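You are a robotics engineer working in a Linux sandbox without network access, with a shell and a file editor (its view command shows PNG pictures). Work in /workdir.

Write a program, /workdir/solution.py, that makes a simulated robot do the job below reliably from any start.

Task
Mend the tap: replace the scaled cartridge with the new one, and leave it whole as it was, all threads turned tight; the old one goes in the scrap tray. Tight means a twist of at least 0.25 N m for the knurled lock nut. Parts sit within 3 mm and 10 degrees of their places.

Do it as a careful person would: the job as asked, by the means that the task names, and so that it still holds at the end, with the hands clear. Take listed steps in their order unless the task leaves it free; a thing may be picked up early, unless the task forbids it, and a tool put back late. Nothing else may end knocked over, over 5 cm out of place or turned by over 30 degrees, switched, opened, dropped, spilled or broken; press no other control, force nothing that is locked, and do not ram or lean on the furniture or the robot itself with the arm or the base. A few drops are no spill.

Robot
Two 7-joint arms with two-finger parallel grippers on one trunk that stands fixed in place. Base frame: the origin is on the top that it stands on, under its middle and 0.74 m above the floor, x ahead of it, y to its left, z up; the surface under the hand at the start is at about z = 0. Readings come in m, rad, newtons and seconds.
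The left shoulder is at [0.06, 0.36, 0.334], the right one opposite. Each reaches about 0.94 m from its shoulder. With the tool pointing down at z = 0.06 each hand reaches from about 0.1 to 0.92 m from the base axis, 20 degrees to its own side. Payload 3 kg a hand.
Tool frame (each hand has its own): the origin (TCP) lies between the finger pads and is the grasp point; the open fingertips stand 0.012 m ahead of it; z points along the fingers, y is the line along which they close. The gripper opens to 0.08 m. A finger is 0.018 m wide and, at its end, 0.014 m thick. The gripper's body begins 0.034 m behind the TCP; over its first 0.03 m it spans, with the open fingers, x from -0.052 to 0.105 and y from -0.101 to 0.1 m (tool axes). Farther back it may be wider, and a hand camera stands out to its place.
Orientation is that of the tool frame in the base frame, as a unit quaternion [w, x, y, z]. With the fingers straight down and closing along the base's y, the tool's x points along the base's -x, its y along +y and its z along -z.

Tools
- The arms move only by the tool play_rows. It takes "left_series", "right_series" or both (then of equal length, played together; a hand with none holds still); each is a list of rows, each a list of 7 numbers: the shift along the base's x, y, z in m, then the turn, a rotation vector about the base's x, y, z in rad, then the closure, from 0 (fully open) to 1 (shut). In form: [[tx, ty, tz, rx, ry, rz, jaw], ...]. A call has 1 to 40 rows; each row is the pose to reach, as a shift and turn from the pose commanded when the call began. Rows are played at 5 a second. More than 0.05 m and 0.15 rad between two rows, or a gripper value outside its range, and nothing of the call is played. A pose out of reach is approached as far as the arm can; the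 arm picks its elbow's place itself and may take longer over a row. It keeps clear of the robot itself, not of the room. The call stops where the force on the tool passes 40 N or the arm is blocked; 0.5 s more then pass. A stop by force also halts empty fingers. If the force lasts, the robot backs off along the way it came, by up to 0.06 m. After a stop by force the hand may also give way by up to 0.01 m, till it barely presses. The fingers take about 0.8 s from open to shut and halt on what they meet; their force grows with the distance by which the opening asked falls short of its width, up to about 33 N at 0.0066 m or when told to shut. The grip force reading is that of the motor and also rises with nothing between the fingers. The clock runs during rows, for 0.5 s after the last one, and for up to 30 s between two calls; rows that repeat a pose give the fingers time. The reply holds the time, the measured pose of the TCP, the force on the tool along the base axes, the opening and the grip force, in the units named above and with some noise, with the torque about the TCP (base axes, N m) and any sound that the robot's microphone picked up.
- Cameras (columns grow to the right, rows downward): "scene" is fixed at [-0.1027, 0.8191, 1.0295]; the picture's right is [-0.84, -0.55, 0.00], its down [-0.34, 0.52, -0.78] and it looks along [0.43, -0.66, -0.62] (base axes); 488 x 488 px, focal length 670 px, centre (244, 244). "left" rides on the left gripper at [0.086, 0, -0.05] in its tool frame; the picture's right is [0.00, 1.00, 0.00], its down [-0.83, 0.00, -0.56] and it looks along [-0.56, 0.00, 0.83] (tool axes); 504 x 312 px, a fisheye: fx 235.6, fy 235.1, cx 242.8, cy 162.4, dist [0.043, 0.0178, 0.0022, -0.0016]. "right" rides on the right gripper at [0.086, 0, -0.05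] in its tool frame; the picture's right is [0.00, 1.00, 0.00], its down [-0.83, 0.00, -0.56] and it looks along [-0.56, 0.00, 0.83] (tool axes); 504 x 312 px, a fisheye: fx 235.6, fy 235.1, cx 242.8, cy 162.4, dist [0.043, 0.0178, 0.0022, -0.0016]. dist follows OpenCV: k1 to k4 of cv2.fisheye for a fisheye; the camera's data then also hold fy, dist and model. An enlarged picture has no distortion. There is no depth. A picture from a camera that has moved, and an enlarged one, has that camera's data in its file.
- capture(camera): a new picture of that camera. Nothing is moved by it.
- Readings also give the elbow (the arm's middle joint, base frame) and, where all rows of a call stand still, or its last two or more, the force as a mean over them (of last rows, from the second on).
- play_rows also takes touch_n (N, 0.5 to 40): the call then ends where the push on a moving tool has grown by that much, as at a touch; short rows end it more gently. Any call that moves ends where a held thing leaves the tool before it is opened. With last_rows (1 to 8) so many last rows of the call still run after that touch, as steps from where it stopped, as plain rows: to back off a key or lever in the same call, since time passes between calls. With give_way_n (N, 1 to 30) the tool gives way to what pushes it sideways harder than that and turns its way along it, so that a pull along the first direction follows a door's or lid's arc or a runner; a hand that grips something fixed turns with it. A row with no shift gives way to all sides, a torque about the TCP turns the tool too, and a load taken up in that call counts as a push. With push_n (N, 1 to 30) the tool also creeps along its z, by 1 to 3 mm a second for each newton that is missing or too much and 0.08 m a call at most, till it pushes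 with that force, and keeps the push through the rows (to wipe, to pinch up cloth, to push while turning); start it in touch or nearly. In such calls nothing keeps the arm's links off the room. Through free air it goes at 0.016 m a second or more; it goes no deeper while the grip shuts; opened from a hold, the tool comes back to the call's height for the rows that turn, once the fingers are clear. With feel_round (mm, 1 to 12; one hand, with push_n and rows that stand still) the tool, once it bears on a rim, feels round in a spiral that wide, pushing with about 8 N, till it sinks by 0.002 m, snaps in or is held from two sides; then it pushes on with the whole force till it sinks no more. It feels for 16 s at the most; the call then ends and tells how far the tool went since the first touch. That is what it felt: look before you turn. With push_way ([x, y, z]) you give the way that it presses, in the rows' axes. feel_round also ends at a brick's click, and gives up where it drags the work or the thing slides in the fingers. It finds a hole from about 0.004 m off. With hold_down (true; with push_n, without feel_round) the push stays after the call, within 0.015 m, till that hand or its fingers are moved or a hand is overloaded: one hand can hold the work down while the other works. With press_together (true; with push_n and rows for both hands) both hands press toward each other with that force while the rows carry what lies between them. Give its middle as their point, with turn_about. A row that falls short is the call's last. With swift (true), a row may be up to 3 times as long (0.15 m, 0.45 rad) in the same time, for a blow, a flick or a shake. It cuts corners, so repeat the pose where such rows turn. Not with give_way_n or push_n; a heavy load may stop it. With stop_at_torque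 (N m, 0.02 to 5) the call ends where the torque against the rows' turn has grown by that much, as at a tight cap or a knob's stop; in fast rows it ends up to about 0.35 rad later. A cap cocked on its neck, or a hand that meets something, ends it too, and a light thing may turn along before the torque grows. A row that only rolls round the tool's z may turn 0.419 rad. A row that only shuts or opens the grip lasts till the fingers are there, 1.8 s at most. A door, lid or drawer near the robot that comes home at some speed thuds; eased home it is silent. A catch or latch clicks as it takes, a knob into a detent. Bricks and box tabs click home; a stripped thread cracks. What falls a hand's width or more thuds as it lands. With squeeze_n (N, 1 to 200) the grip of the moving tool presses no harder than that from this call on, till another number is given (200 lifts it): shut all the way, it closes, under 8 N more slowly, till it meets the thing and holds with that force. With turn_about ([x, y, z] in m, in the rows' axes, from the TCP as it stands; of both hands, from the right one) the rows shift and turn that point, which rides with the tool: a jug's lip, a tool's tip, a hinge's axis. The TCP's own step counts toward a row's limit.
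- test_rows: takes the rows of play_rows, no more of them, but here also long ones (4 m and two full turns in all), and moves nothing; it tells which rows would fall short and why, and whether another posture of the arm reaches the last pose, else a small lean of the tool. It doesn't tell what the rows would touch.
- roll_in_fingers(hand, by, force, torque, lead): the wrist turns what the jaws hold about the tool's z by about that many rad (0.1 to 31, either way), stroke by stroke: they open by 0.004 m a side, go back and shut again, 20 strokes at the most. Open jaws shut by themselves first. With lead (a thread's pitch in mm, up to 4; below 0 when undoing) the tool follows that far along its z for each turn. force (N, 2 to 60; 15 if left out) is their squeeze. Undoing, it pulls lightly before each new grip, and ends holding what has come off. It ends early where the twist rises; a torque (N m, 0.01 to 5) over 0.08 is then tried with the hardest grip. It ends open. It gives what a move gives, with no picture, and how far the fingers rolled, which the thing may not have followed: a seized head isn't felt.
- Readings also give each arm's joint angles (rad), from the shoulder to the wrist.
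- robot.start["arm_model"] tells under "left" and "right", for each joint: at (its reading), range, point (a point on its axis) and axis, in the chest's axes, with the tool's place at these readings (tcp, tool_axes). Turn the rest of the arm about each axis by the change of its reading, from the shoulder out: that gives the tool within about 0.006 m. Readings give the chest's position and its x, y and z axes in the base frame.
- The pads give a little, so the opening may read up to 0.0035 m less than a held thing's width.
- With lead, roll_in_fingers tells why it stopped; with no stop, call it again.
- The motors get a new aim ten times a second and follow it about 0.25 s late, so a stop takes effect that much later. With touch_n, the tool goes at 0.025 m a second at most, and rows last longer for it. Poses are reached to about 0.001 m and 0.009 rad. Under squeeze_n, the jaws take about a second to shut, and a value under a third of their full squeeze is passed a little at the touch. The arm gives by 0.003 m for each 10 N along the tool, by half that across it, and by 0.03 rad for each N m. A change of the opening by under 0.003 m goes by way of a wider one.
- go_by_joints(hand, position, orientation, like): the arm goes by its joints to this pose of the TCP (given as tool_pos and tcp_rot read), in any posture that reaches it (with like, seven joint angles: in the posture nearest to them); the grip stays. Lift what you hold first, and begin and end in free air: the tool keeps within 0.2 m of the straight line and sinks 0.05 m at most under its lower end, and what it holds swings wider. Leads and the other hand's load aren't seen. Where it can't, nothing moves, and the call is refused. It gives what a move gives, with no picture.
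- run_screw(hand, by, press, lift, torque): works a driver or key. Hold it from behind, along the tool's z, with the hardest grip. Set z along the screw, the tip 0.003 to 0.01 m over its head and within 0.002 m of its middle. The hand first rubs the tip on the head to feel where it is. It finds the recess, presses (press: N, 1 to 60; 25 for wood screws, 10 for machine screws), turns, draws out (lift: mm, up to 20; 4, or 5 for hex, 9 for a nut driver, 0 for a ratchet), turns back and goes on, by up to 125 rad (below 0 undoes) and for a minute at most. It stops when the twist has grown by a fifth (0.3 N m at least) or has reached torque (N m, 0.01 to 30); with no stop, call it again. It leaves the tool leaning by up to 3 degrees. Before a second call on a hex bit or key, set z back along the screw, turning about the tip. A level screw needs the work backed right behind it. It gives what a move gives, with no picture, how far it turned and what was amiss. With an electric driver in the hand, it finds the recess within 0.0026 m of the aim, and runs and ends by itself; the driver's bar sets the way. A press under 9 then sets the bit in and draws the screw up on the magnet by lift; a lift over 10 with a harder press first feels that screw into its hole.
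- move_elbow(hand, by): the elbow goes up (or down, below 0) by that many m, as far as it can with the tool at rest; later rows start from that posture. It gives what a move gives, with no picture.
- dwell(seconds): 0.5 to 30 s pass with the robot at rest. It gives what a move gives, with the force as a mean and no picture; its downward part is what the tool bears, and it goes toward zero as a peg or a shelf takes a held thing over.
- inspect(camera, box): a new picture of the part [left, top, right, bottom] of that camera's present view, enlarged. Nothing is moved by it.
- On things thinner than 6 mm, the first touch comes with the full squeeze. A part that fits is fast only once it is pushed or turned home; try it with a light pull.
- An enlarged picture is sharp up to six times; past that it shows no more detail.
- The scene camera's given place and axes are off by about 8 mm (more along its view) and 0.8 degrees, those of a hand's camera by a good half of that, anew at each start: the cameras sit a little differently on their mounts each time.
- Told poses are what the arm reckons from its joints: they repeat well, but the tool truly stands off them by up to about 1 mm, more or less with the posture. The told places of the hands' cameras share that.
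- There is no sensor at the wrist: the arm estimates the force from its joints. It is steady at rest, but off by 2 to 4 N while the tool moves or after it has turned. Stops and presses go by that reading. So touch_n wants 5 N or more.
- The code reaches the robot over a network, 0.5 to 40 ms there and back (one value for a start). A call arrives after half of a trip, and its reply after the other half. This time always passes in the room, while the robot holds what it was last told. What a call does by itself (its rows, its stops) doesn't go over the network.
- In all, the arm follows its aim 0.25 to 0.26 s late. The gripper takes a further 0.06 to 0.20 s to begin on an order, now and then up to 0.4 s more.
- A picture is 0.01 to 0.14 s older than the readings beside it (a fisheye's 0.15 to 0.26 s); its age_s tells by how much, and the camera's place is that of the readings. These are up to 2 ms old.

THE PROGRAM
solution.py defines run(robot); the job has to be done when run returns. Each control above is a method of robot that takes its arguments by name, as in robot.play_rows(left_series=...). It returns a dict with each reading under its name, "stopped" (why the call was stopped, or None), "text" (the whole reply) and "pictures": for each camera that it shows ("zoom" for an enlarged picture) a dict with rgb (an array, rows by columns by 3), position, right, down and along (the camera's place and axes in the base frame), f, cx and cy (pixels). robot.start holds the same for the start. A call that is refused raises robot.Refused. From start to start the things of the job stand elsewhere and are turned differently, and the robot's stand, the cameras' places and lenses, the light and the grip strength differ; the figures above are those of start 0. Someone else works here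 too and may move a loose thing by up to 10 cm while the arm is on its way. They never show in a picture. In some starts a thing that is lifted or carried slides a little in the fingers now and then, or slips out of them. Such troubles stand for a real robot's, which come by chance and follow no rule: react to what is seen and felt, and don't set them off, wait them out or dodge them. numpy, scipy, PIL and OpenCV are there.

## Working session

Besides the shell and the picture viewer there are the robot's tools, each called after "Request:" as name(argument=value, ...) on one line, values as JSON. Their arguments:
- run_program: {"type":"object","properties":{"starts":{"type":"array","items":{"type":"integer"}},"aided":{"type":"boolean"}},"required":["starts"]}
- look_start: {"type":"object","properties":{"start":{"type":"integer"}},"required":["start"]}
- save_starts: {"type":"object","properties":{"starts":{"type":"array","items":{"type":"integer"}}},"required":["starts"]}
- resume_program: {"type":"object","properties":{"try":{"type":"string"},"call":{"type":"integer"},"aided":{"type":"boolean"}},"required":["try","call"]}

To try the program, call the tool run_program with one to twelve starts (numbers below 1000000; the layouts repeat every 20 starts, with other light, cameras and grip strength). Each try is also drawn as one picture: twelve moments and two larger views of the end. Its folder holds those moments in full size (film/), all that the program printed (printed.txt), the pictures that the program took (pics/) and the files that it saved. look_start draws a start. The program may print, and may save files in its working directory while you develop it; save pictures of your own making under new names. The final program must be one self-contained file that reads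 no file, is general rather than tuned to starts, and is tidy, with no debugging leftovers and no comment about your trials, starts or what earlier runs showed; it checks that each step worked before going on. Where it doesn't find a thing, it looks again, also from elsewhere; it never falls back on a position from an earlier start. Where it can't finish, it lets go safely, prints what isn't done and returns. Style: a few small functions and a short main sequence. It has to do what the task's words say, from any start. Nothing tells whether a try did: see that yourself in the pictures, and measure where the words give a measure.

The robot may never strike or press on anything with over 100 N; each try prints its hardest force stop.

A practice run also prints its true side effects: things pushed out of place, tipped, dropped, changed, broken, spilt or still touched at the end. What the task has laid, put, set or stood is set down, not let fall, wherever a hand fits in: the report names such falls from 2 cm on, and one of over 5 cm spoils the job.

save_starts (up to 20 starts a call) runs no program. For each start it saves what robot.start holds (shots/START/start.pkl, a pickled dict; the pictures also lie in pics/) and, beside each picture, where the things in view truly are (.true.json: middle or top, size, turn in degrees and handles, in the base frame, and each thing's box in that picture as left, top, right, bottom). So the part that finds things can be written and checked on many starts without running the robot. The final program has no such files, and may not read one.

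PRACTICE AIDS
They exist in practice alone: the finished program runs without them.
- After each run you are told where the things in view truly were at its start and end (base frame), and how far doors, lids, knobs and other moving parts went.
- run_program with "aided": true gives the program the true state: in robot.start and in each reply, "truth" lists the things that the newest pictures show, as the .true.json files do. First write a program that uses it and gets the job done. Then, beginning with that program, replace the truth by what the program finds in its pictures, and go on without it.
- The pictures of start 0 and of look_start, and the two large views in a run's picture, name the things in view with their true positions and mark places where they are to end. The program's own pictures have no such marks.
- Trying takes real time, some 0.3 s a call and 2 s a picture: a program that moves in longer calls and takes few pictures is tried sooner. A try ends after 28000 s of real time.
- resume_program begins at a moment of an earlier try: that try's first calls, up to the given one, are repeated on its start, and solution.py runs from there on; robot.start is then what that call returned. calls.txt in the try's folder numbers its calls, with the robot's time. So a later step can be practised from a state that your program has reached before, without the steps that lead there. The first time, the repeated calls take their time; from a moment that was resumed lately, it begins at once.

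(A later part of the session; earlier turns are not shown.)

```bash
cd /workdir; sed 's/(the readings.*measured one//' runs/028*/log.txt | grep -v FINAL | grep -v LOST | cut -c1-260
```

```text
Traceback (most recent call last):
  File "/workdir/spy.py", line 47, in logged
    try: fn(spy)
         ~~^^^^^
  File "/workdir/dbg.py", line 18, in job
    (fn or (lambda M,r:M.run(r)))(M,spy)
    ~~~~~~~~~~~~~~~~~~~~~~~~~~~~~^^^^^^^
  File "solution.py", line 4, in exp
    hand=res.state(M,robot,'027_start52',455,'left');globals().update({k:v for k,v in vars(M).items() if k!='run' and k[0]!='_'})
  File "/workdir/tools/res.py", line 8, in state
    hand=M.Hand(robot,side);x=np.array(re.search(r'CAL \[(.*?)\]',open(run+'/log.txt').read()).group(1).split(),float)
  File "/workdir/runs/028_start52/prog.py", line 385, in __init__
    self.lens = robot.start['pictures'][side]
                ~~~~~~~~~~~~~~~~~~~~~~~^^^^^^
KeyError: 'left'
TIME 0 {}
```

```bash
cd /workdir && ls && wc -l src/*.py && cat solution.py && cat tools/res.py
```

```text
## after 025: polar paths, clutter steep beyond .31 from tap, top-hat dots, rub_out + is_possible (false examine scores <=.23, true >=.28), search/likely_places/spot, park/deliver
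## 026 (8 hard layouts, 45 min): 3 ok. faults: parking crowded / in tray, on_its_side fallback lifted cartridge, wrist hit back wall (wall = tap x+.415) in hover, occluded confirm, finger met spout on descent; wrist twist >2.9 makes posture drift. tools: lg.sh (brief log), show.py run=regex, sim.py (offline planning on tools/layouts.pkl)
__pycache__
aided.py
dbg.py
dev.py
main.py
pics
runs
shots
solution.py
spy.py
src
start0
tools
  184 src/a_model.py
  180 src/b_vision.py
  114 src/c_hand.py
  152 src/d_plan.py
  183 src/e_find.py
  258 src/f_job.py
 1071 total
import sys; sys.path[:0]=['/workdir','/workdir/tools']
import dbg,res,numpy as np
def exp(M,robot):
    hand=res.state(M,robot,'027_start52',455,'left');globals().update({k:v for k,v in vars(M).items() if k!='run' and k[0]!='_'})
    def show(t): print(t,((hand.pose-TAP.pose)[:3,3]*1000).round(1),'yaw %.0f'%np.degrees(hand.coordinates(hand.pose)[3]),'tilt %.1f'%np.degrees(tilt_of(hand.pose)),'F',hand.read('wrist_force'),'M',hand.read('moment'),hand.read('width'),hand.read('gripper_force'),hand.read('joint angles').round(2),TRUE(NUT),TRUE(NEW))
    hand.opening=OPEN
    approach(hand, NUT, frame((NUT_GRIP - NUT.pose[2, 3]) * Z, -yaw_of(NUT.pose)))
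    turns=-2.75;strokes=4
    for k in range(4):
        grip_nut(hand,-np.pi*turns/strokes);show('grip')
        place = TAP.pose[:3, 3] + (NUT_GRIP + THREAD_PITCH * turns / strokes) * Z
        ok=hand.go(frame(place, hand.middle_yaw(TAP.pose) + np.pi * turns / strokes), turn=0.22, swift=True);show('end %s'%ok)
    for k in range(6):
        grip_nut(hand,1.5);show('grip')
        hand.reply = hand.robot.roll_in_fingers(hand=hand.side, by=3, force=25, torque=TWIST, lead=THREAD_PITCH / MM);show('roll')
def run(robot): dbg.go(robot,exp)
"resume helper: rebuild state from a fit pickle"
import pickle,glob,re,numpy as np
def state(M,robot,run,call,side):
    run='/workdir/runs/'+run
    f=[f for f in sorted(glob.glob(run+'/fit_*.pkl')) if int(f[-8:-4])<=call][-1];d=pickle.load(open(f,'rb'))
    for t in M.THINGS: t.pose=d['poses'][t.name];t.seen=True
    M.ROOM.skin=d['room'].astype(float)
    hand=M.Hand(robot,side);x=np.array(re.search(r'CAL \[(.*?)\]',open(run+'/log.txt').read()).group(1).split(),float)
    hand.camera=M.CAMERA@M.frame(x[4:7],*x[7:]);hand.white=d['views'][0][2];hand.opening=float(hand.read('width'))
    return hand
```

```bash
cd /workdir && cat src/a_model.py src/b_vision.py
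```

```text
"""Replace the cartridge of a basin tap: strip the tap, swap the cartridge, build the tap up again.

Poses are 4 x 4 matrices in the base frame, in metres. A thing's own frame has its origin under
its foot, z up its axis and -x toward its spout, handle or lug. Shapes are given in millimetres.
"""
from contextlib import suppress
from dataclasses import dataclass

import cv2
import numpy as np
from scipy import ndimage
from scipy.optimize import least_squares
from scipy.spatial import cKDTree
from scipy.spatial.transform import Rotation

MM = 0.001
X, Y, Z = np.eye(3)
inv, norm = np.linalg.inv, np.linalg.norm


class Failed(Exception):
    """A step did not work."""


# ---------------------------------------------------------------------------------- geometry

def frame(place=(0, 0, 0), yaw=0.0, pitch=0.0, roll=0.0):
    pose = np.eye(4)
    if yaw or pitch or roll:
        pose[:3, :3] = Rotation.from_euler('ZYX', [yaw, pitch, roll]).as_matrix()
    pose[:3, 3] = place
    return pose


def moved(pose, points):
    return np.asarray(points) @ pose[:3, :3].T + pose[:3, 3]


def raised(pose, height):
    return frame(height * Z) @ pose


def wrap(angle, period=2 * np.pi):
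    return (angle + period / 2) % period - period / 2


def yaw_of(pose):
    return np.arctan2(pose[..., 1, 0], pose[..., 0, 0])


def tilt_of(pose):
    return np.arccos(np.clip(pose[..., 2, 2], -1, 1))


def grid(*axes):
    return np.stack(np.meshgrid(*axes, indexing='ij'), -1).reshape(-1, len(axes))


class Solid:
    """An upright body of one colour with a profile of (radius, height) from foot to top.

    It is round, or, if `longer` is given, a block whose half length exceeds its half width by that much.
    edges: points on its edges, each with its direction and the normals of the faces that meet there.
    """

    def __init__(self, colour, *profile, at=(0, 0), longer=None):
        self.colour, self.round = colour, longer is None
        profile, centre, extra = np.array(profile) * MM, np.r_[at, 0] * MM, (longer or 0) * MM * X
        self.radius = profile[:, 0].max()
        self.foot, self.top = centre + profile[profile[:, 0] == self.radius][[0, -1], 1:] * Z
        self.axis = np.linspace(self.foot, self.top, 2 + min(12, int(norm(self.top - self.foot) / (2 * MM))))[1:-1]
        index = np.arange(32)
        turn = index * np.pi / 16 if self.round else index // 8 * np.pi / 2
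        out = np.c_[np.cos(turn), np.sin(turn), 0 * turn]
        along = np.cross(Z, out)
        rim = out if self.round else out + along * (index[:, None] % 8 - 3.5) / 4
        faces = [dz * out - dr * Z for dr, dz in [(1, 0), *np.diff(profile, axis=0), (-1, 0)]]
        edges = [np.stack([centre + (r + extra) * rim + z * Z, along, *faces[i:i + 2]], 1)
                 for i, (r, z) in enumerate(profile)]
        edges += [[(p + (n + d) * (self.radius + extra), Z, n, d) for n, d in zip(out[::8], along[::8])]
                  for p in self.axis if not self.round]
        self.edges = np.float32(np.concatenate(edges).transpose(1, 2, 0)).copy()
        self.skin = np.vstack([self.edges[0].T, *(p + (self.radius + extra) * rim for p in self.axis[1::3])])

    def outline(self, eyes):
        """For each eye: edge points, their directions, and which of them face it. Points are columns here."""
        points, directions, *normals = self.edges
        yield points, directions, np.any([eyes @ normal > (points * normal).sum(0) for normal in normals], 0)
        if self.round:
            x, y, _ = (eyes - self.foot).T
            ratio = self.radius / np.maximum(np.hypot(x, y), self.radius)
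            turns = np.arctan2(y, x) + np.outer((-1, 1), np.arccos(ratio))
            flanks = self.radius * np.dstack([np.cos(turns), np.sin(turns), 0 * turns])[..., None] + self.axis.T
            yield np.float32(np.dstack(flanks)), np.float32(Z[:, None]), ratio[:, None] < 1

    def hides(self, points, eyes):
        """Whether this cylinder stands between these points (columns) and each eye."""
        x, y, z = np.moveaxis(points - np.float32(self.foot[:, None]), -2, 0)
        dx, dy, dz = np.moveaxis(eyes[..., None] - points + 1e-9, -2, 0)
        one, other = -z / dz, (float(self.top[2] - self.foot[2]) - z) / dz
        enter, leave = np.maximum(np.minimum(one, other), 0), np.maximum(one, other)
        nearest = np.clip(-(x * dx + y * dy) / (dx * dx + dy * dy), enter, leave)
        return (leave > 1e-3) & ((x + nearest * dx) ** 2 + (y + nearest * dy) ** 2 < (0.98 * self.radius) ** 2)


@dataclass
class Hold:
    """Where a part is gripped, in mm: how high on its axis, with the TCP how far back, and how wide it is there."""
    height: float
    back: float
    width: float
    square: bool = False

    @property
    def opening(self):
        return (self.width + 14) * MM


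@dataclass(eq=False)
class Thing:
    name: str
    solids: list
    holds: list = ()
    seat: float = 0.0       # height of its foot in the finished tap
    alike: int = 1          # at how many turns round its axis it looks the same (0: at all)
    pose: np.ndarray = None
    seen: bool = False      # whether it was seen at that pose

    def __post_init__(self):
        self.tried = []     # the hand's poses in which gripping it has failed
        self.skin = np.vstack([solid.skin for solid in self.solids])
        self.boxes = np.array([(solid.skin.min(0), solid.skin.max(0)) for solid in self.solids])
        self.box = np.array([self.skin.min(0), self.skin.max(0)])
        self.middle = self.box.mean(0)
        self.radius = norm(self.skin - self.middle, axis=1).max()

    @property
    def place(self):
        return moved(self.pose, self.middle)


def cartridge(name, body, neck, stem):
    solids = [Solid(body, (13.7, 0), (14.9, 1.2), (14.9, 31.7)),
              Solid(neck, (3, 16), (3, 30), at=(-16.3, 0), longer=-1.5),
              Solid(neck, (10, 32), (10, 53.7), (9, 54.8)),
              Solid(stem, (3.85, 55), (3.85, 72.6), longer=0)]
    return Thing(name, solids, [Hold(65, 3.5, 7.5, True), Hold(45, 3, 20), Hold(69, 8, 7.5, True)], 0.066)


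OLD = cartridge('scaled cartridge', 'brown', 'brown', 'brown')
NEW = cartridge('new cartridge', 'blue', 'grey', 'brass')
WASHER = Thing('thrust ring', [Solid('grey', (11.4, 0), (14.9, 0), (14.9, 7.7), (10.4, 8))],
               [Hold(4, 9.5, 29.2)], 0.098, 0)
NUT = Thing('knurled lock nut', [Solid('brass', (19, 0), (21, 0), (22, 1), (22, 31.8), (21, 32.8), (10.9, 32.9))],
            [Hold(26, 5, 43.3), Hold(12, 5, 43.3)], 0.077, 0)
RING = Thing('heat limit ring', [Solid('red', (11.4, 0), (15.4, 0), (15.4, 8.4), (10.4, 8.9))],
             [Hold(4.5, 9.2, 30.3)], 0.110, 0)
DOME = Thing('dome cover', [Solid('grey', (23, 0), (25.4, 0), (25.4, 43), (23.6, 48.8), (12.4, 51.4))],
             [Hold(33, 3, 50.6), Hold(18, 3, 50.6)], 0.074, 0)
ADAPTER = Thing('stem adapter', [Solid('black', (5.5, 0), (7.35, 0), (7.35, 21.4), (4.3, 21.8), longer=0)],
                [Hold(14, 5, 14.4, True), Hold(9, 5, 14.4, True)], 0.121, 4)
LEVER = Thing('tap lever', [Solid('grey', (20, 0), (20, 22.4), (18, 24.4)), Solid('grey', (8.3, 0), longer=0),
                            Solid('grey', (8.7, 18.5), (8.7, 22), at=(-45.5, 0), longer=17.8),
                            Solid('red', (2.3, 24.6), at=(-8, 5)), Solid('blue', (2.3, 24.6), at=(-8, -5))],
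              [Hold(11, 3.5, 39.8), Hold(6, 5, 39.8)], 0.1284)
TRAY = Thing('scrap tray', [Solid('red', (49, 0), (50, 29.5), (47.5, 29.5), longer=15)], alike=2)
TAP = Thing('tap', [Solid('blue', (7, 12), at=(96, -21), longer=2), Solid('red', (7, 12), at=(96, 21), longer=2),
                    Solid('grey', (45, 0), (45, 16), longer=-5), Solid('grey', (25.4, 16), (25.4, 74)),
                    *(Solid('grey', (10, 4), at=(0, y), longer=1) for y in (-54, 54)),
                    *(Solid(None, (7, 14), at=(66, y), longer=18) for y in (-15, 15)),
                    Solid(None, (18, 88)), Solid(None, (10, 52), at=(-65, 0), longer=30), Solid(None, (9, 33), at=(-95, 0))])
SPOUT = moved(frame((-0.025, 0, 0.047), 0, -1.46), Solid(None, *((11.3, z) for z in range(0, 81, 5))).skin)
TAP.skin = np.vstack([TAP.skin, SPOUT])
ROOM = Thing('robot and clutter',
             [Solid(None, (52, 0), (52, 60), at=(15, 0)), Solid(None, (27, 85), (27, 107), longer=46),
              *(Solid(None, (18, z), (18, z + 150)) for z in (107, 257, 407)),
              *(Solid(None, (100, 0), (100, 400), at=(50, y)) for y in (-360, 360))], pose=frame())
STACK = [WASHER, NUT, RING, DOME, ADAPTER, LEVER]       # what sits on the cartridge, from the bottom up
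REVERSIBLE = [WASHER, RING, ADAPTER]                    # what fits either way up
PARTS = [OLD, NEW, *STACK]
THINGS = [ROOM, TAP, TRAY, *PARTS]
DOTS = np.array([[-9, 5, 152.6], [-9, -5, 152.6]]) * MM  # the lever's red and blue dot, in the tap's frame
TRAY_FLOOR = 4 * MM
THREAD_PITCH, THREAD_TURNS = 1.5 * MM, 3


# ------------------------------------------------------------------------------------ vision

BINS = 12
SLIDE = (1, 1, 0, 0, 0, 1)      # which of x, y, z and the turns about them a fit may change
UPRIGHT = (1, 1, 1, 0, 0, 1)
ANYHOW = (1, 1, 1, 1, 1, 1)
STANDING = Rotation.from_euler('Z', grid(range(0, 360, 5)), degrees=True).as_matrix()
FALLEN = Rotation.from_euler('ZYZ', grid(range(0, 360, 10), (90, 90, 180), range(0, 360, 45)), degrees=True).as_matrix()
random = np.random.default_rng(0)
TUMBLED = Rotation.random(3000, random).as_matrix()


class View:
    """A picture with its camera's pose, its colour masks and its edges, sorted by direction."""

    def __init__(self, picture, pose, white, distance):
        self.pose, self.f, self.scale = pose, float(picture['f']), picture['f'] / distance
        self.centre = np.array([picture['cx'], picture['cy']]) - 0.5
        self.rgb = cv2.GaussianBlur(np.float32(picture['rgb'] / white), (0, 0), np.clip(self.scale * 0.3 * MM, 0.7, 1.5))
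        r, g, b = (self.rgb + 0.02).transpose(2, 0, 1)
        grey = (r < 1.25 * b) & (b < 1.25 * r)
        self.masks = dict(red=(r > 1.4 * g) & (r * b > g * g), brass=(g > 1.3 * b) & (r > g), blue=b > 1.3 * r,
                          brown=(r > 1.2 * b) & (r < 1.6 * g), grey=grey, black=grey & (g < 1))
        dx, dy = (cv2.Sobel(1000 * np.log(self.rgb + 0.3), -1, *order) for order in ((1, 0), (0, 1)))
        slope = dx + 1j * dy
        slope = np.take_along_axis(slope, abs(slope).argmax(2)[..., None], 2)
        noise = np.percentile(abs(slope), 30) + 2
        ridge = cv2.Canny(np.int16(dx), np.int16(dy), 2.5 * noise, 5 * noise, L2gradient=True) > 0
        strength = abs(slope[ridge]) / (abs(slope[ridge]) + 5 * noise)
        off = wrap(np.angle(1j * slope[ridge]) - np.arange(BINS) * np.pi / BINS, np.pi)
        self.edges, self.maps = np.zeros((*ridge.shape, BINS), np.uint8), {}
        self.edges[ridge] = 100 * strength * np.clip(1.4 - abs(off) / 0.35, 0, 1)

    def pixels(self, points):
        seen = moved(inv(self.pose), points)
        return self.centre + self.f * seen[..., :2] / seen[..., 2:]

    def rub_out(self, thing):
        """Remove the edges that the blocks of this thing account for."""
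        for solid in (solid for solid in thing.solids if not solid.round):
            points, directions = solid.edges[:2].transpose(0, 2, 1)
            half = directions * np.ptp(points, axis=0) / 14
            for ends in self.pixels(moved(thing.pose, np.stack([points - half, points + half], 1))):
                off = wrap(np.arctan2(*(ends[1] - ends[0])[::-1]) - np.arange(BINS) * np.pi / BINS, np.pi)
                stroke = cv2.line(np.zeros(self.rgb.shape[:2]), *ends.astype(int), 1, int(3 * MM * self.scale) + 1)
                self.edges[stroke > 0] *= abs(off) > 0.6

    def edges_on(self, colour):
        return self.edges * cv2.dilate(np.uint8(self.masks[colour]), np.ones((7, 7)))[..., None]

    def evidence(self, colour, tolerance, points, directions):
        """How strong (up to 1) an edge runs this way near each point on something of this colour, less what chance gives."""
        size = 2 * round(tolerance * self.scale / 2) + 1
        stride = 1 + size // 5
        if (colour, size) not in self.maps:
            near = cv2.dilate(self.edges_on(colour), np.ones((max(size, 3),) * 2), borderType=cv2.BORDER_REPLICATE)
            near = np.int8((cv2.blur(near, (size + 2,) * 2) - cv2.blur(near, (8 * size + 1,) * 2) // 2)[::stride, ::stride])
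            near[[0, -1]] = near[:, [0, -1]] = 0
            self.maps[colour, size] = near
        pixels = [(float(centre) + self.f * point) / stride for centre, point in zip(self.centre, points)]
        return at_pixels(self.maps[colour, size], *pixels, np.int16(directions * (BINS / np.pi) + BINS + 0.5) % BINS) / 100


def at_pixels(image, columns, rows, *rest):
    rows, columns = (np.clip(index + 0.5, 0, size - 1).astype(int) for index, size in zip((rows, columns), image.shape))
    return image[rows, columns, *rest]


def match(thing, poses, views, tolerance):
    """For each pose: the mean strength of the pictures' edges along the thing's visible edges."""
    if len(poses) > 200:
        return np.concatenate([match(thing, some, views, tolerance) for some in np.array_split(poses, 2)])
    total, count = np.zeros(len(poses)), np.full(len(poses), 10.0 * len(views))
    for view in views:
        turn, shift = np.dsplit(np.float32(inv(view.pose)[:3] @ poses), [3])
        eyes = -(turn * shift).sum(1)
        for solid in (solid for solid in thing.solids if solid.colour):
            for points, directions, visible in solid.outline(eyes):
                for other in thing.solids:
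                    if other is not solid and other.round and len(other.axis):
                        visible = visible & ~other.hides(points, eyes)
                (x, y, z), (dx, dy, dz) = (turn @ points + shift).swapaxes(0, 1), (turn @ directions).swapaxes(0, 1)
                dx, dy = dx - x / z * dz, dy - y / z * dz
                weight = visible * np.minimum(1, 2 * np.sqrt(dx * dx + dy * dy))
                total += np.vecdot(weight, view.evidence(solid.colour, tolerance, (x / z, y / z), np.arctan2(dy, dx)))
                count += weight.sum(1)
    return total / count


def fit(thing, guesses, views, free, tolerance=4 * MM):
    """Climb from the best guesses, in ever smaller random steps, to the pose that matches best; with its score."""
    poses, finest = np.reshape(guesses, (-1, 4, 4)), max(0.25 * MM, 1 / views[0].scale)
    if not len(poses):
        return frame(), 0.0
    scores = match(thing, poses, views, tolerance)
    poses = np.resize(poses[np.argsort(-scores)], (min(40, max(8, len(poses))), 4, 4))
    for step, keep in zip(np.geomspace(tolerance, finest / 3, 16), np.geomspace(len(poses), 2, 16)):
        jolts = random.normal(0, step / 2, (len(poses), 10 * sum(free), 6)) * free
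        jolts[:, 0] = 0
        tries = poses.repeat(jolts.shape[1], 0)
        shifts, turns = jolts.reshape(-1, 2, 3).transpose(1, 0, 2)
        if not thing.alike:
            turns = turns - tries[:, :3, 2] * np.vecdot(turns, tries[:, :3, 2])[:, None]
        middles = tries[:, :3, :3] @ thing.middle + tries[:, :3, 3]
        tries[:, :3, :3] = Rotation.from_rotvec(turns * 1.5 / thing.radius).as_matrix() @ tries[:, :3, :3]
        tries[:, :3, 3] = middles + shifts - tries[:, :3, :3] @ thing.middle
        level = finest * 2 ** np.ceil(np.log2(max(step / finest, 1)) - 0.3)
        scores = match(thing, tries, views, level).reshape(len(poses), -1)
        best = tries.reshape(len(poses), -1, 4, 4)[np.arange(len(poses)), scores.argmax(1)]
        poses = best[np.argsort(-scores.max(1))[:round(keep)]]
    return poses[0], scores.max()


def guesses(thing, views, centre, span, turns, supports=None):
    """Poses with these turns that put the thing's first solid where the views show edges of its colour.

    They rest on the table or, if points of other things are given as supports, on or against those.
    """
    solid, anchor, size = thing.solids[0], thing.boxes[0].mean(0), norm(np.ptp(thing.boxes[0], axis=0))
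    across = np.arange(-span, span, 4 * MM)
    heights = anchor[2:] if supports is None else np.arange(0.008, 0.18, 5 * MM)
    places = grid(centre[0] + across, centre[1] + across, heights)
    chance = np.ones(len(places))
    for view in views:
        window = int(size * view.scale)
        edges = cv2.blur(np.float32(view.edges_on(solid.colour).max(2) > 50), (window, window)) * window / 2
        edges[[0, -1]] = edges[:, [0, -1]] = 0
        chance *= np.clip(at_pixels(edges, *view.pixels(places).T), 1e-3, 1) ** 3
    places = places[random.choice(len(places), 200000, p=chance / chance.sum())]
    which = random.integers(len(turns), size=len(places))
    depth = -(turns[:, 2] @ (thing.skin - anchor).T).min(1)[which]
    if supports is None:
        places[:, 2] = depth
    else:
        borne = (places[:, 2] > depth - 3 * MM) & (cKDTree(supports).query(places, distance_upper_bound=size)[0] < size / 2)
        places, which = places[borne], which[borne]
    poses = np.tile(np.eye(4), (min(len(places), 12000), 1, 1))
    poses[:, :3, :3] = turns[which[:len(poses)]]
    poses[:, :3, 3] = places[:len(poses)] - poses[:, :3, :3] @ anchor
    return poses


def find_dots(view, expected):
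    """Pixels of the lever's red and blue dot, which may be pale with glare."""
    red, blue = view.pixels(expected)
    r, g, b = view.rgb.transpose(2, 0, 1)
    radius, tints, offsets = 2.6 * MM * view.scale, (r - g, b - r), np.outer((0.5, -0.5), red - blue)
    spots = [cv2.GaussianBlur(ndimage.white_tophat(tint, int(2.5 * radius)), (0, 0), radius / 2) for tint in tints]
    pairs = np.min([ndimage.shift(spot, -offset[::-1], order=0) for spot, offset in zip(spots, offsets)], 0)
    pixels = grid(*map(np.arange, r.shape))[:, ::-1]
    near = norm(pixels - (red + blue) / 2, axis=1) < 0.025 * view.scale
    dots = pixels[np.argmax(pairs.ravel() * near)] + offsets
    for dot, tint in 2 * list(zip(dots, map(np.ravel, tints))):
        away = norm(pixels - dot, axis=1) / radius
        inside, around = np.median(tint[away < 0.4]), np.median(tint[(away > 1.3) & (away < 1.7)])
        share = np.clip(((tint - around) / (inside - around + 1e-9) - 0.3) / 0.4, 1e-9, 1)
        dot[:] = np.average(pixels, 0, share * (away < 1.6))
    return dots


def find_clutter(views):
    """Points on the large things at the back of the table, and on all that was not seen to be bare.

    Right behind the tap they are taken to slope away, as the leaflet does; elsewhere to stand steep.
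    """
    xs, ys, zs = np.arange(0, 0.95, 0.01), np.arange(-0.7, 0.7, 0.01), np.arange(0, 0.28, 0.018)
    cells = grid(xs, ys, [0]).reshape(len(xs), len(ys), 3)
    covered = np.ones(cells.shape[:2], bool)
    for view in views:
        r, g, b = cv2.blur(view.rgb, (5, 5)).transpose(2, 0, 1)
        smooth = ~ndimage.binary_dilation(view.edges.max(2) > 52, iterations=3)
        regions, _ = ndimage.label(smooth & (r < 1.05 * b) & (b < 1.15 * r) & (g > 0.5))
        regions[[0, -1]] = regions[:, [0, -1]] = 0
        covered &= at_pixels(regions, *view.pixels(cells).T).T != np.bincount(regions[regions > 0]).argmax()
    large = ndimage.binary_dilation(ndimage.grey_opening(covered, 17), iterations=5, mask=covered) & (xs[:, None] > 0.25)
    layers = ndimage.maximum_filter(large.cumsum(0), (1, 9)) + len(zs) * (norm(cells - TAP.place, axis=2) > 0.31)
    filled = np.arange(len(zs)) < (large * layers)[..., None]
    return grid(xs, ys, zs)[np.ravel(filled & ~ndimage.binary_erosion(filled))]
```

```bash
cd /workdir && cat src/c_hand.py src/d_plan.py
```

```text
# -------------------------------------------------------------------------------------- hand

# A hand's pose is that of its TCP, unturned when the fingers point down and the camera is toward -x.
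TOOL = frame(pitch=np.pi)
CAMERA = frame((-0.086, 0, 0.05), np.pi / 2, 0, np.pi - 0.5973)
STRAIGHT_DOWN = 0.6             # the pitch at which the camera looks straight down
SWING = 2.6                     # how far the wrist turns to either side of its middle
SHUT, OPEN = 0.0, 0.08
BODY = MM * np.array([[(-22, -101, 34), (22, 101, 105)], [(-106, -15, 48), (-22, 15, 90)],
                      [(22, -18, 47), (52, 18, 82)], [(-50, -50, 105), (50, 50, 260)]])
FINGER = MM * np.array([[(-9, 0, -12), (9, 16, 10)], [(-11, 0, 10), (11, 28, 34)]])


class Hand:
    def __init__(self, robot, side):
        self.robot, self.side, self.reply, self.at_rest = robot, side, robot.start, None
        self.sign = 1 if side == 'left' else -1
        self.shoulder = np.array([0.06, 0.36 * self.sign])
        self.lens = robot.start['pictures'][side]
        self.camera, self.white, self.opening = CAMERA, None, OPEN
        self.load = self.hold = self.grasp = None   # what it holds, where, and its pose in that part's frame

    def read(self, name):
        return np.array(self.reply[f'{self.side}_{name}'])

    @property
    def pose(self):
        tool = frame(self.read('tool_pos'))
        tool[:3, :3] = Rotation.from_quat(self.read('tcp_rot'), scalar_first=True).as_matrix()
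        return tool @ TOOL

    def reach(self, place):
        return norm(place[..., :2] - self.shoulder, axis=-1)

    def bearing(self, pose):
        return np.arctan2(pose[..., 1, 3] - self.shoulder[1], pose[..., 0, 3] - self.shoulder[0])

    def middle_yaw(self, pose):
        """The yaw at which the wrist stands in the middle of its range."""
        return self.bearing(pose) - self.sign * np.pi / 4

    def coordinates(self, pose):
        yaw, pitch, roll = Rotation.from_matrix(pose[:3, :3]).as_euler('ZYX')
        middle = self.middle_yaw(pose)
        return np.array([self.reach(pose[:3, 3]), self.bearing(pose), pose[2, 3], middle + wrap(yaw - middle), pitch, roll])

    def path(self, poses, step, turn):
        """Closely spaced poses that lead through these, in arcs round the shoulder."""
        points = [self.coordinates(poses[0])]
        for goal in map(self.coordinates, poses[1:]):
            way = goal - points[-1]
            way[1] *= max(goal[0], points[-1][0])
            count = int(max(norm(way[:3]) / step, abs(way[3:]).sum() / turn))
            points += list(np.linspace(points[-1], goal, count + 2)[1:])
        return [frame((*self.shoulder + reach * np.array([np.cos(bearing), np.sin(bearing)]), z), *angles)
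                for reach, bearing, z, *angles in points]

    def rows(self, path):
        rows = [np.zeros(7)]
        for pose in path[1:]:
            turn = Rotation.from_matrix(pose[:3, :3] @ path[0][:3, :3].T).as_rotvec()
            other_way = turn * (1 - 2 * np.pi / max(norm(turn), 1e-9))
            turn = other_way if norm(turn - rows[-1][3:6]) > np.pi else turn
            rows.append(np.r_[(pose - path[0])[:3, 3], turn, 1 - self.opening / OPEN])
        return {f'{self.side}_series': np.array(rows[1:]).tolist()}

    def play(self, path, **options):
        """Whether the whole path was played."""
        for first in range(0, len(path) - 1, 40):
            self.reply = self.robot.play_rows(**self.rows(path[first:first + 41]), **options)
            if self.reply['stopped']:
                return False
        return True

    def go(self, *goals, step=0.04, turn=0.13, **options):
        return self.play(self.path([self.pose, *goals], step, turn), **options)

    def can_reach(self, goals):
        return 'short' not in self.robot.test_rows(**self.rows(self.path([self.pose, *goals], 0.5, 1.0)))['text']

    def go_exactly(self, goal):
        for _ in range(3):
            if norm((goal - self.pose)[:3, 3]) > 0.25 * MM:
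                self.go(goal, step=0.01)
        if norm((goal - self.pose)[:3, 3]) > 2.5 * MM:
            raise Failed('the hand did not get to its place')

    def grip(self, opening):
        self.opening = min(opening, OPEN)
        self.play([self.pose] * 2)

    def spans(self, hold):
        return abs(self.read('width') - hold.width * MM) < 2 * MM

    def rest(self):
        if self.reply is not self.at_rest:
            self.reply = self.at_rest = self.robot.dwell(seconds=0.5)

    def look(self, point, radius):
        """An enlarged view of what lies within radius of the point, once the arm has settled."""
        self.rest()
        pose, lens = self.pose @ self.camera, self.lens
        seen = moved(inv(pose), point)
        matrix = np.array([[lens['f'], 0, lens['cx']], [0, lens['fy'], lens['cy']], [0, 0, 1]])
        pixel = cv2.fisheye.distortPoints(seen[None, None, :2] / seen[2], matrix, np.array(lens['dist'])).ravel()
        size = np.array(lens['rgb'].shape[1::-1])
        half = int(np.clip(lens['f'] * np.arctan(radius / norm(seen)), size[0] / 12, size[1] / 2))
        pixel = np.clip(pixel, half, size - half).astype(int)
        picture = self.robot.inspect(camera=self.side, box=np.r_[pixel - half, pixel + half].tolist())['pictures']['zoom']
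        if self.white is None:
            self.white = np.median(picture['rgb'], (0, 1))
        return View(picture, pose, self.white, seen[2])


# ---------------------------------------------------------------------------------- planning

HIGH = 0.42         # a height at which the hands clear everything on the table


def obstacles(ignored=None):
    return np.vstack([moved(thing.pose, thing.skin) for thing in THINGS if thing is not ignored])


def hand_boxes(*openings):
    """Boxes round the hand, with the fingers anywhere between these openings."""
    finger = FINGER + np.outer((min(openings), max(openings)), Y / 2)
    return np.vstack([BODY, finger, finger * (1, -1, 1)])


def gaps(boxes, points):
    """How far each point is from the boxes, each of which is given by two opposite corners."""
    return (abs(points[..., None, :] - boxes.mean(1)) - np.ptp(boxes, axis=1) / 2).max(-1).min(-1)


def gap(boxes, pose, points):
    """How far, up to 15 mm, the nearest point is from the boxes at this pose."""
    columns = inv(pose)[:3, :3] @ points.T + inv(pose)[:3, 3:]
    low, high = boxes.min((0, 1))[:, None] - 15 * MM, boxes.max((0, 1))[:, None] + 15 * MM
    return gaps(boxes, columns.T[((low < columns) & (columns < high)).all(0)]).min(initial=15 * MM)


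def headroom(boxes, pose):
    """How high above the table the boxes are at this pose."""
    return (moved(pose, boxes.mean(1))[:, 2] - np.ptp(boxes, axis=1) @ abs(pose[2, :3]) / 2).min()


def is_clear(hand, pose, points):
    """Whether the hand and its load keep well off the table and these points."""
    bodies = [(hand_boxes(hand.opening), pose)]
    if hand.load:
        bodies.append((hand.load.box[None], pose @ inv(hand.grasp)))
    return all(min(gap(boxes, at, points), headroom(boxes, at)) > 12 * MM for boxes, at in bodies)


def travel(hand, goal):
    """Go up, across and down to the goal, no higher than the things on the way demand."""
    points, ends = obstacles(hand.load), (hand.pose, goal)
    for height in [*np.arange(max(pose[2, 3] for pose in ends), HIGH, 0.02), HIGH]:
        corners = [raised(pose, height - pose[2, 3]) for pose in ends]
        if all(is_clear(hand, pose, points) for pose in hand.path(corners, 0.02, 0.2)):
            break
    if not hand.go(*corners, goal, step=0.025 if hand.load else 0.04):
        raise Failed(hand.reply['stopped'])


def grasps(part):
    """The ways to hold the part as it lies, each as a cost, a hold and the hand's pose in the part's frame."""
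    for rank, hold in enumerate(part.holds):
        boxes = hand_boxes((hold.width + 4) * MM)
        level = 0 if hold.square or is_upright(part) else yaw_of(part.pose.T)
        spins, leans = np.radians(range(0, 360, 90 if hold.square else 15)), np.radians(range(-120, 121, 10))
        for spin, lean, aside in grid(spins, leans, (-4 * MM, 0, 4 * MM)):
            grasp = frame(hold.height * MM * Z, level + spin, lean) @ frame((aside, 0, hold.back * MM))
            if tilt_of(part.pose @ grasp) < 1.1 and gap(boxes, grasp, part.skin) > 1 * MM:
                failures = sum(norm(pose - part.pose @ grasp) < 0.4 for pose in part.tried)
                yield rank + abs(lean) + 0.1 * abs(np.sin(spin)) * bool(part.alike) + (bool(aside) + failures) / 2, hold, grasp


def strain(hand, poses):
    """How awkward these poses are for the arm: without end where the wrist can't turn so far or come so near."""
    wrist = poses[..., :3, 3] + 0.21 * poses[..., :3, 2]
    possible = (abs(wrap(yaw_of(poses) - hand.middle_yaw(poses))) < SWING) & (tilt_of(poses) < 1.3) & (hand.reach(wrist) > 0.27)
    return np.where(possible, tilt_of(poses) ** 2 + 0.03 * abs(yaw_of(poses)), np.inf)


def cramp(boxes, poses, points, limit):
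    """A cost for how near the boxes get to the points as they come down into these poses; infinite past the limit."""
    cost = 0
    for pose in (raised(pose, height * MM) for height in (0, 8, 20, 40) for pose in poses):
        cost = max(cost, np.interp(gap(boxes, pose, points) / MM, (0, 3, 8), (2, 0.15, 0), left=np.inf))
        if cost >= limit or headroom(boxes, pose) < 1 * MM:
            return np.inf
    return cost


def plan(hand, part, targets, ways):
    """The least awkward way to hold the part, and target to take it to, that leaves the hand room at both ends."""
    options, points, best, least = [], obstacles(part), None, np.inf
    for cost, hold, grasp in ways:
        first, *seconds = strain(hand, np.array([part.pose, *targets]) @ grasp)
        options += [(cost + first + second + 0.05 * rank ** 0.5, hold, grasp, targets[rank])
                    for rank, second in enumerate(seconds)]
    for cost, hold, grasp, target in sorted(options, key=lambda option: option[0]):
        if cost >= least:
            break
        start, end = part.pose @ grasp, target @ grasp
        cost += cramp(hand_boxes(hold.width * MM, hold.opening), (start, end), points, least - cost)
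        if cost < least and hand.can_reach([raised(start, 0.1), start, raised(start, 0.1), raised(end, 0.1), end]):
            best, least = (hold, grasp, target), cost - 0.03
            plan.info = min(gap(hand_boxes(hold.width * MM, hold.opening), p, points) for p in (start, end)), cost  #dbg
    return best


def turned(pose, count=12):
    """The pose as it is, and then turned farther and farther round its own axis."""
    return [pose @ frame(yaw=turn) for turn in sorted(wrap(np.arange(count) * 2 * np.pi / count), key=abs)]


def distance_across(points, places):
    return cKDTree(points[:, :2]).query(places[..., :2])[0]


def parking_places(hand, part):
    """Upright poses at a free spot of the table that is near the tap, easy to reach and leaves the hand room."""
    spots = grid(np.arange(0.14, 0.51, 0.02), np.arange(-0.44, 0.45, 0.02), [0])
    points = np.vstack([obstacles(part), moved(TRAY.pose, OLD.skin)])
    room = distance_across(points, spots) - norm(part.skin[:, :2], axis=1).max()
    stretch = abs(hand.reach(spots) - 0.53)
    lacks = (0.07 if is_upright(part) else 0.12) - room, 0.1 - distance_across(ROOM.skin, spots), 2 * (stretch - 0.19)
    cost = 400 * (np.maximum(lacks, 0) ** 2).sum(0) + stretch + norm(spots - TAP.pose[:3, 3], axis=1)
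    for spot in spots[cost.argsort()]:
        if gap(BODY, frame(spot + 0.012 * Z), points) > 0.012:
            return turned(frame(spot, yaw_of(part.pose)))
    raise Failed('there is no room on the table')


def on_its_side(part, poses):
    lying = [pose @ frame(roll=roll) for pose in poses for roll in (-np.pi / 2, np.pi / 2)]
    return [raised(pose, -moved(pose, part.skin)[:, 2].min()) for pose in lying]


def tray_places(hand):
    spots = moved(TRAY.pose, grid(np.arange(-30, 31, 5) * MM, np.arange(-20, 21, 5) * MM, [TRAY_FLOOR]))
    merit = np.minimum(distance_across(obstacles(OLD), spots), 0.035) - 0.1 * norm(spots - TRAY.place, axis=1)
    merit += np.minimum(hand.reach(spots), 0.32) + np.minimum(distance_across(ROOM.skin, spots), 0.07)
    return turned(frame(spots[merit.argmax()]))


def seat_of(part):
    return raised(TAP.pose, part.seat)


def seats(part):
    """The ways in which the part may rest on the tap: the nut also sits loose on its thread."""
    rises = [0, THREAD_TURNS * THREAD_PITCH] if part is NUT else [0]
    return [pose for rise in rises for pose in turned(raised(seat_of(part), rise), part.alike or 1)]


def is_on_tap(part):
    return norm((part.pose - TAP.pose)[:2, 3]) < 0.02 and part.place[2] > 0.07


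def is_upright(part):
    return tilt_of(part.pose) < 0.2
```

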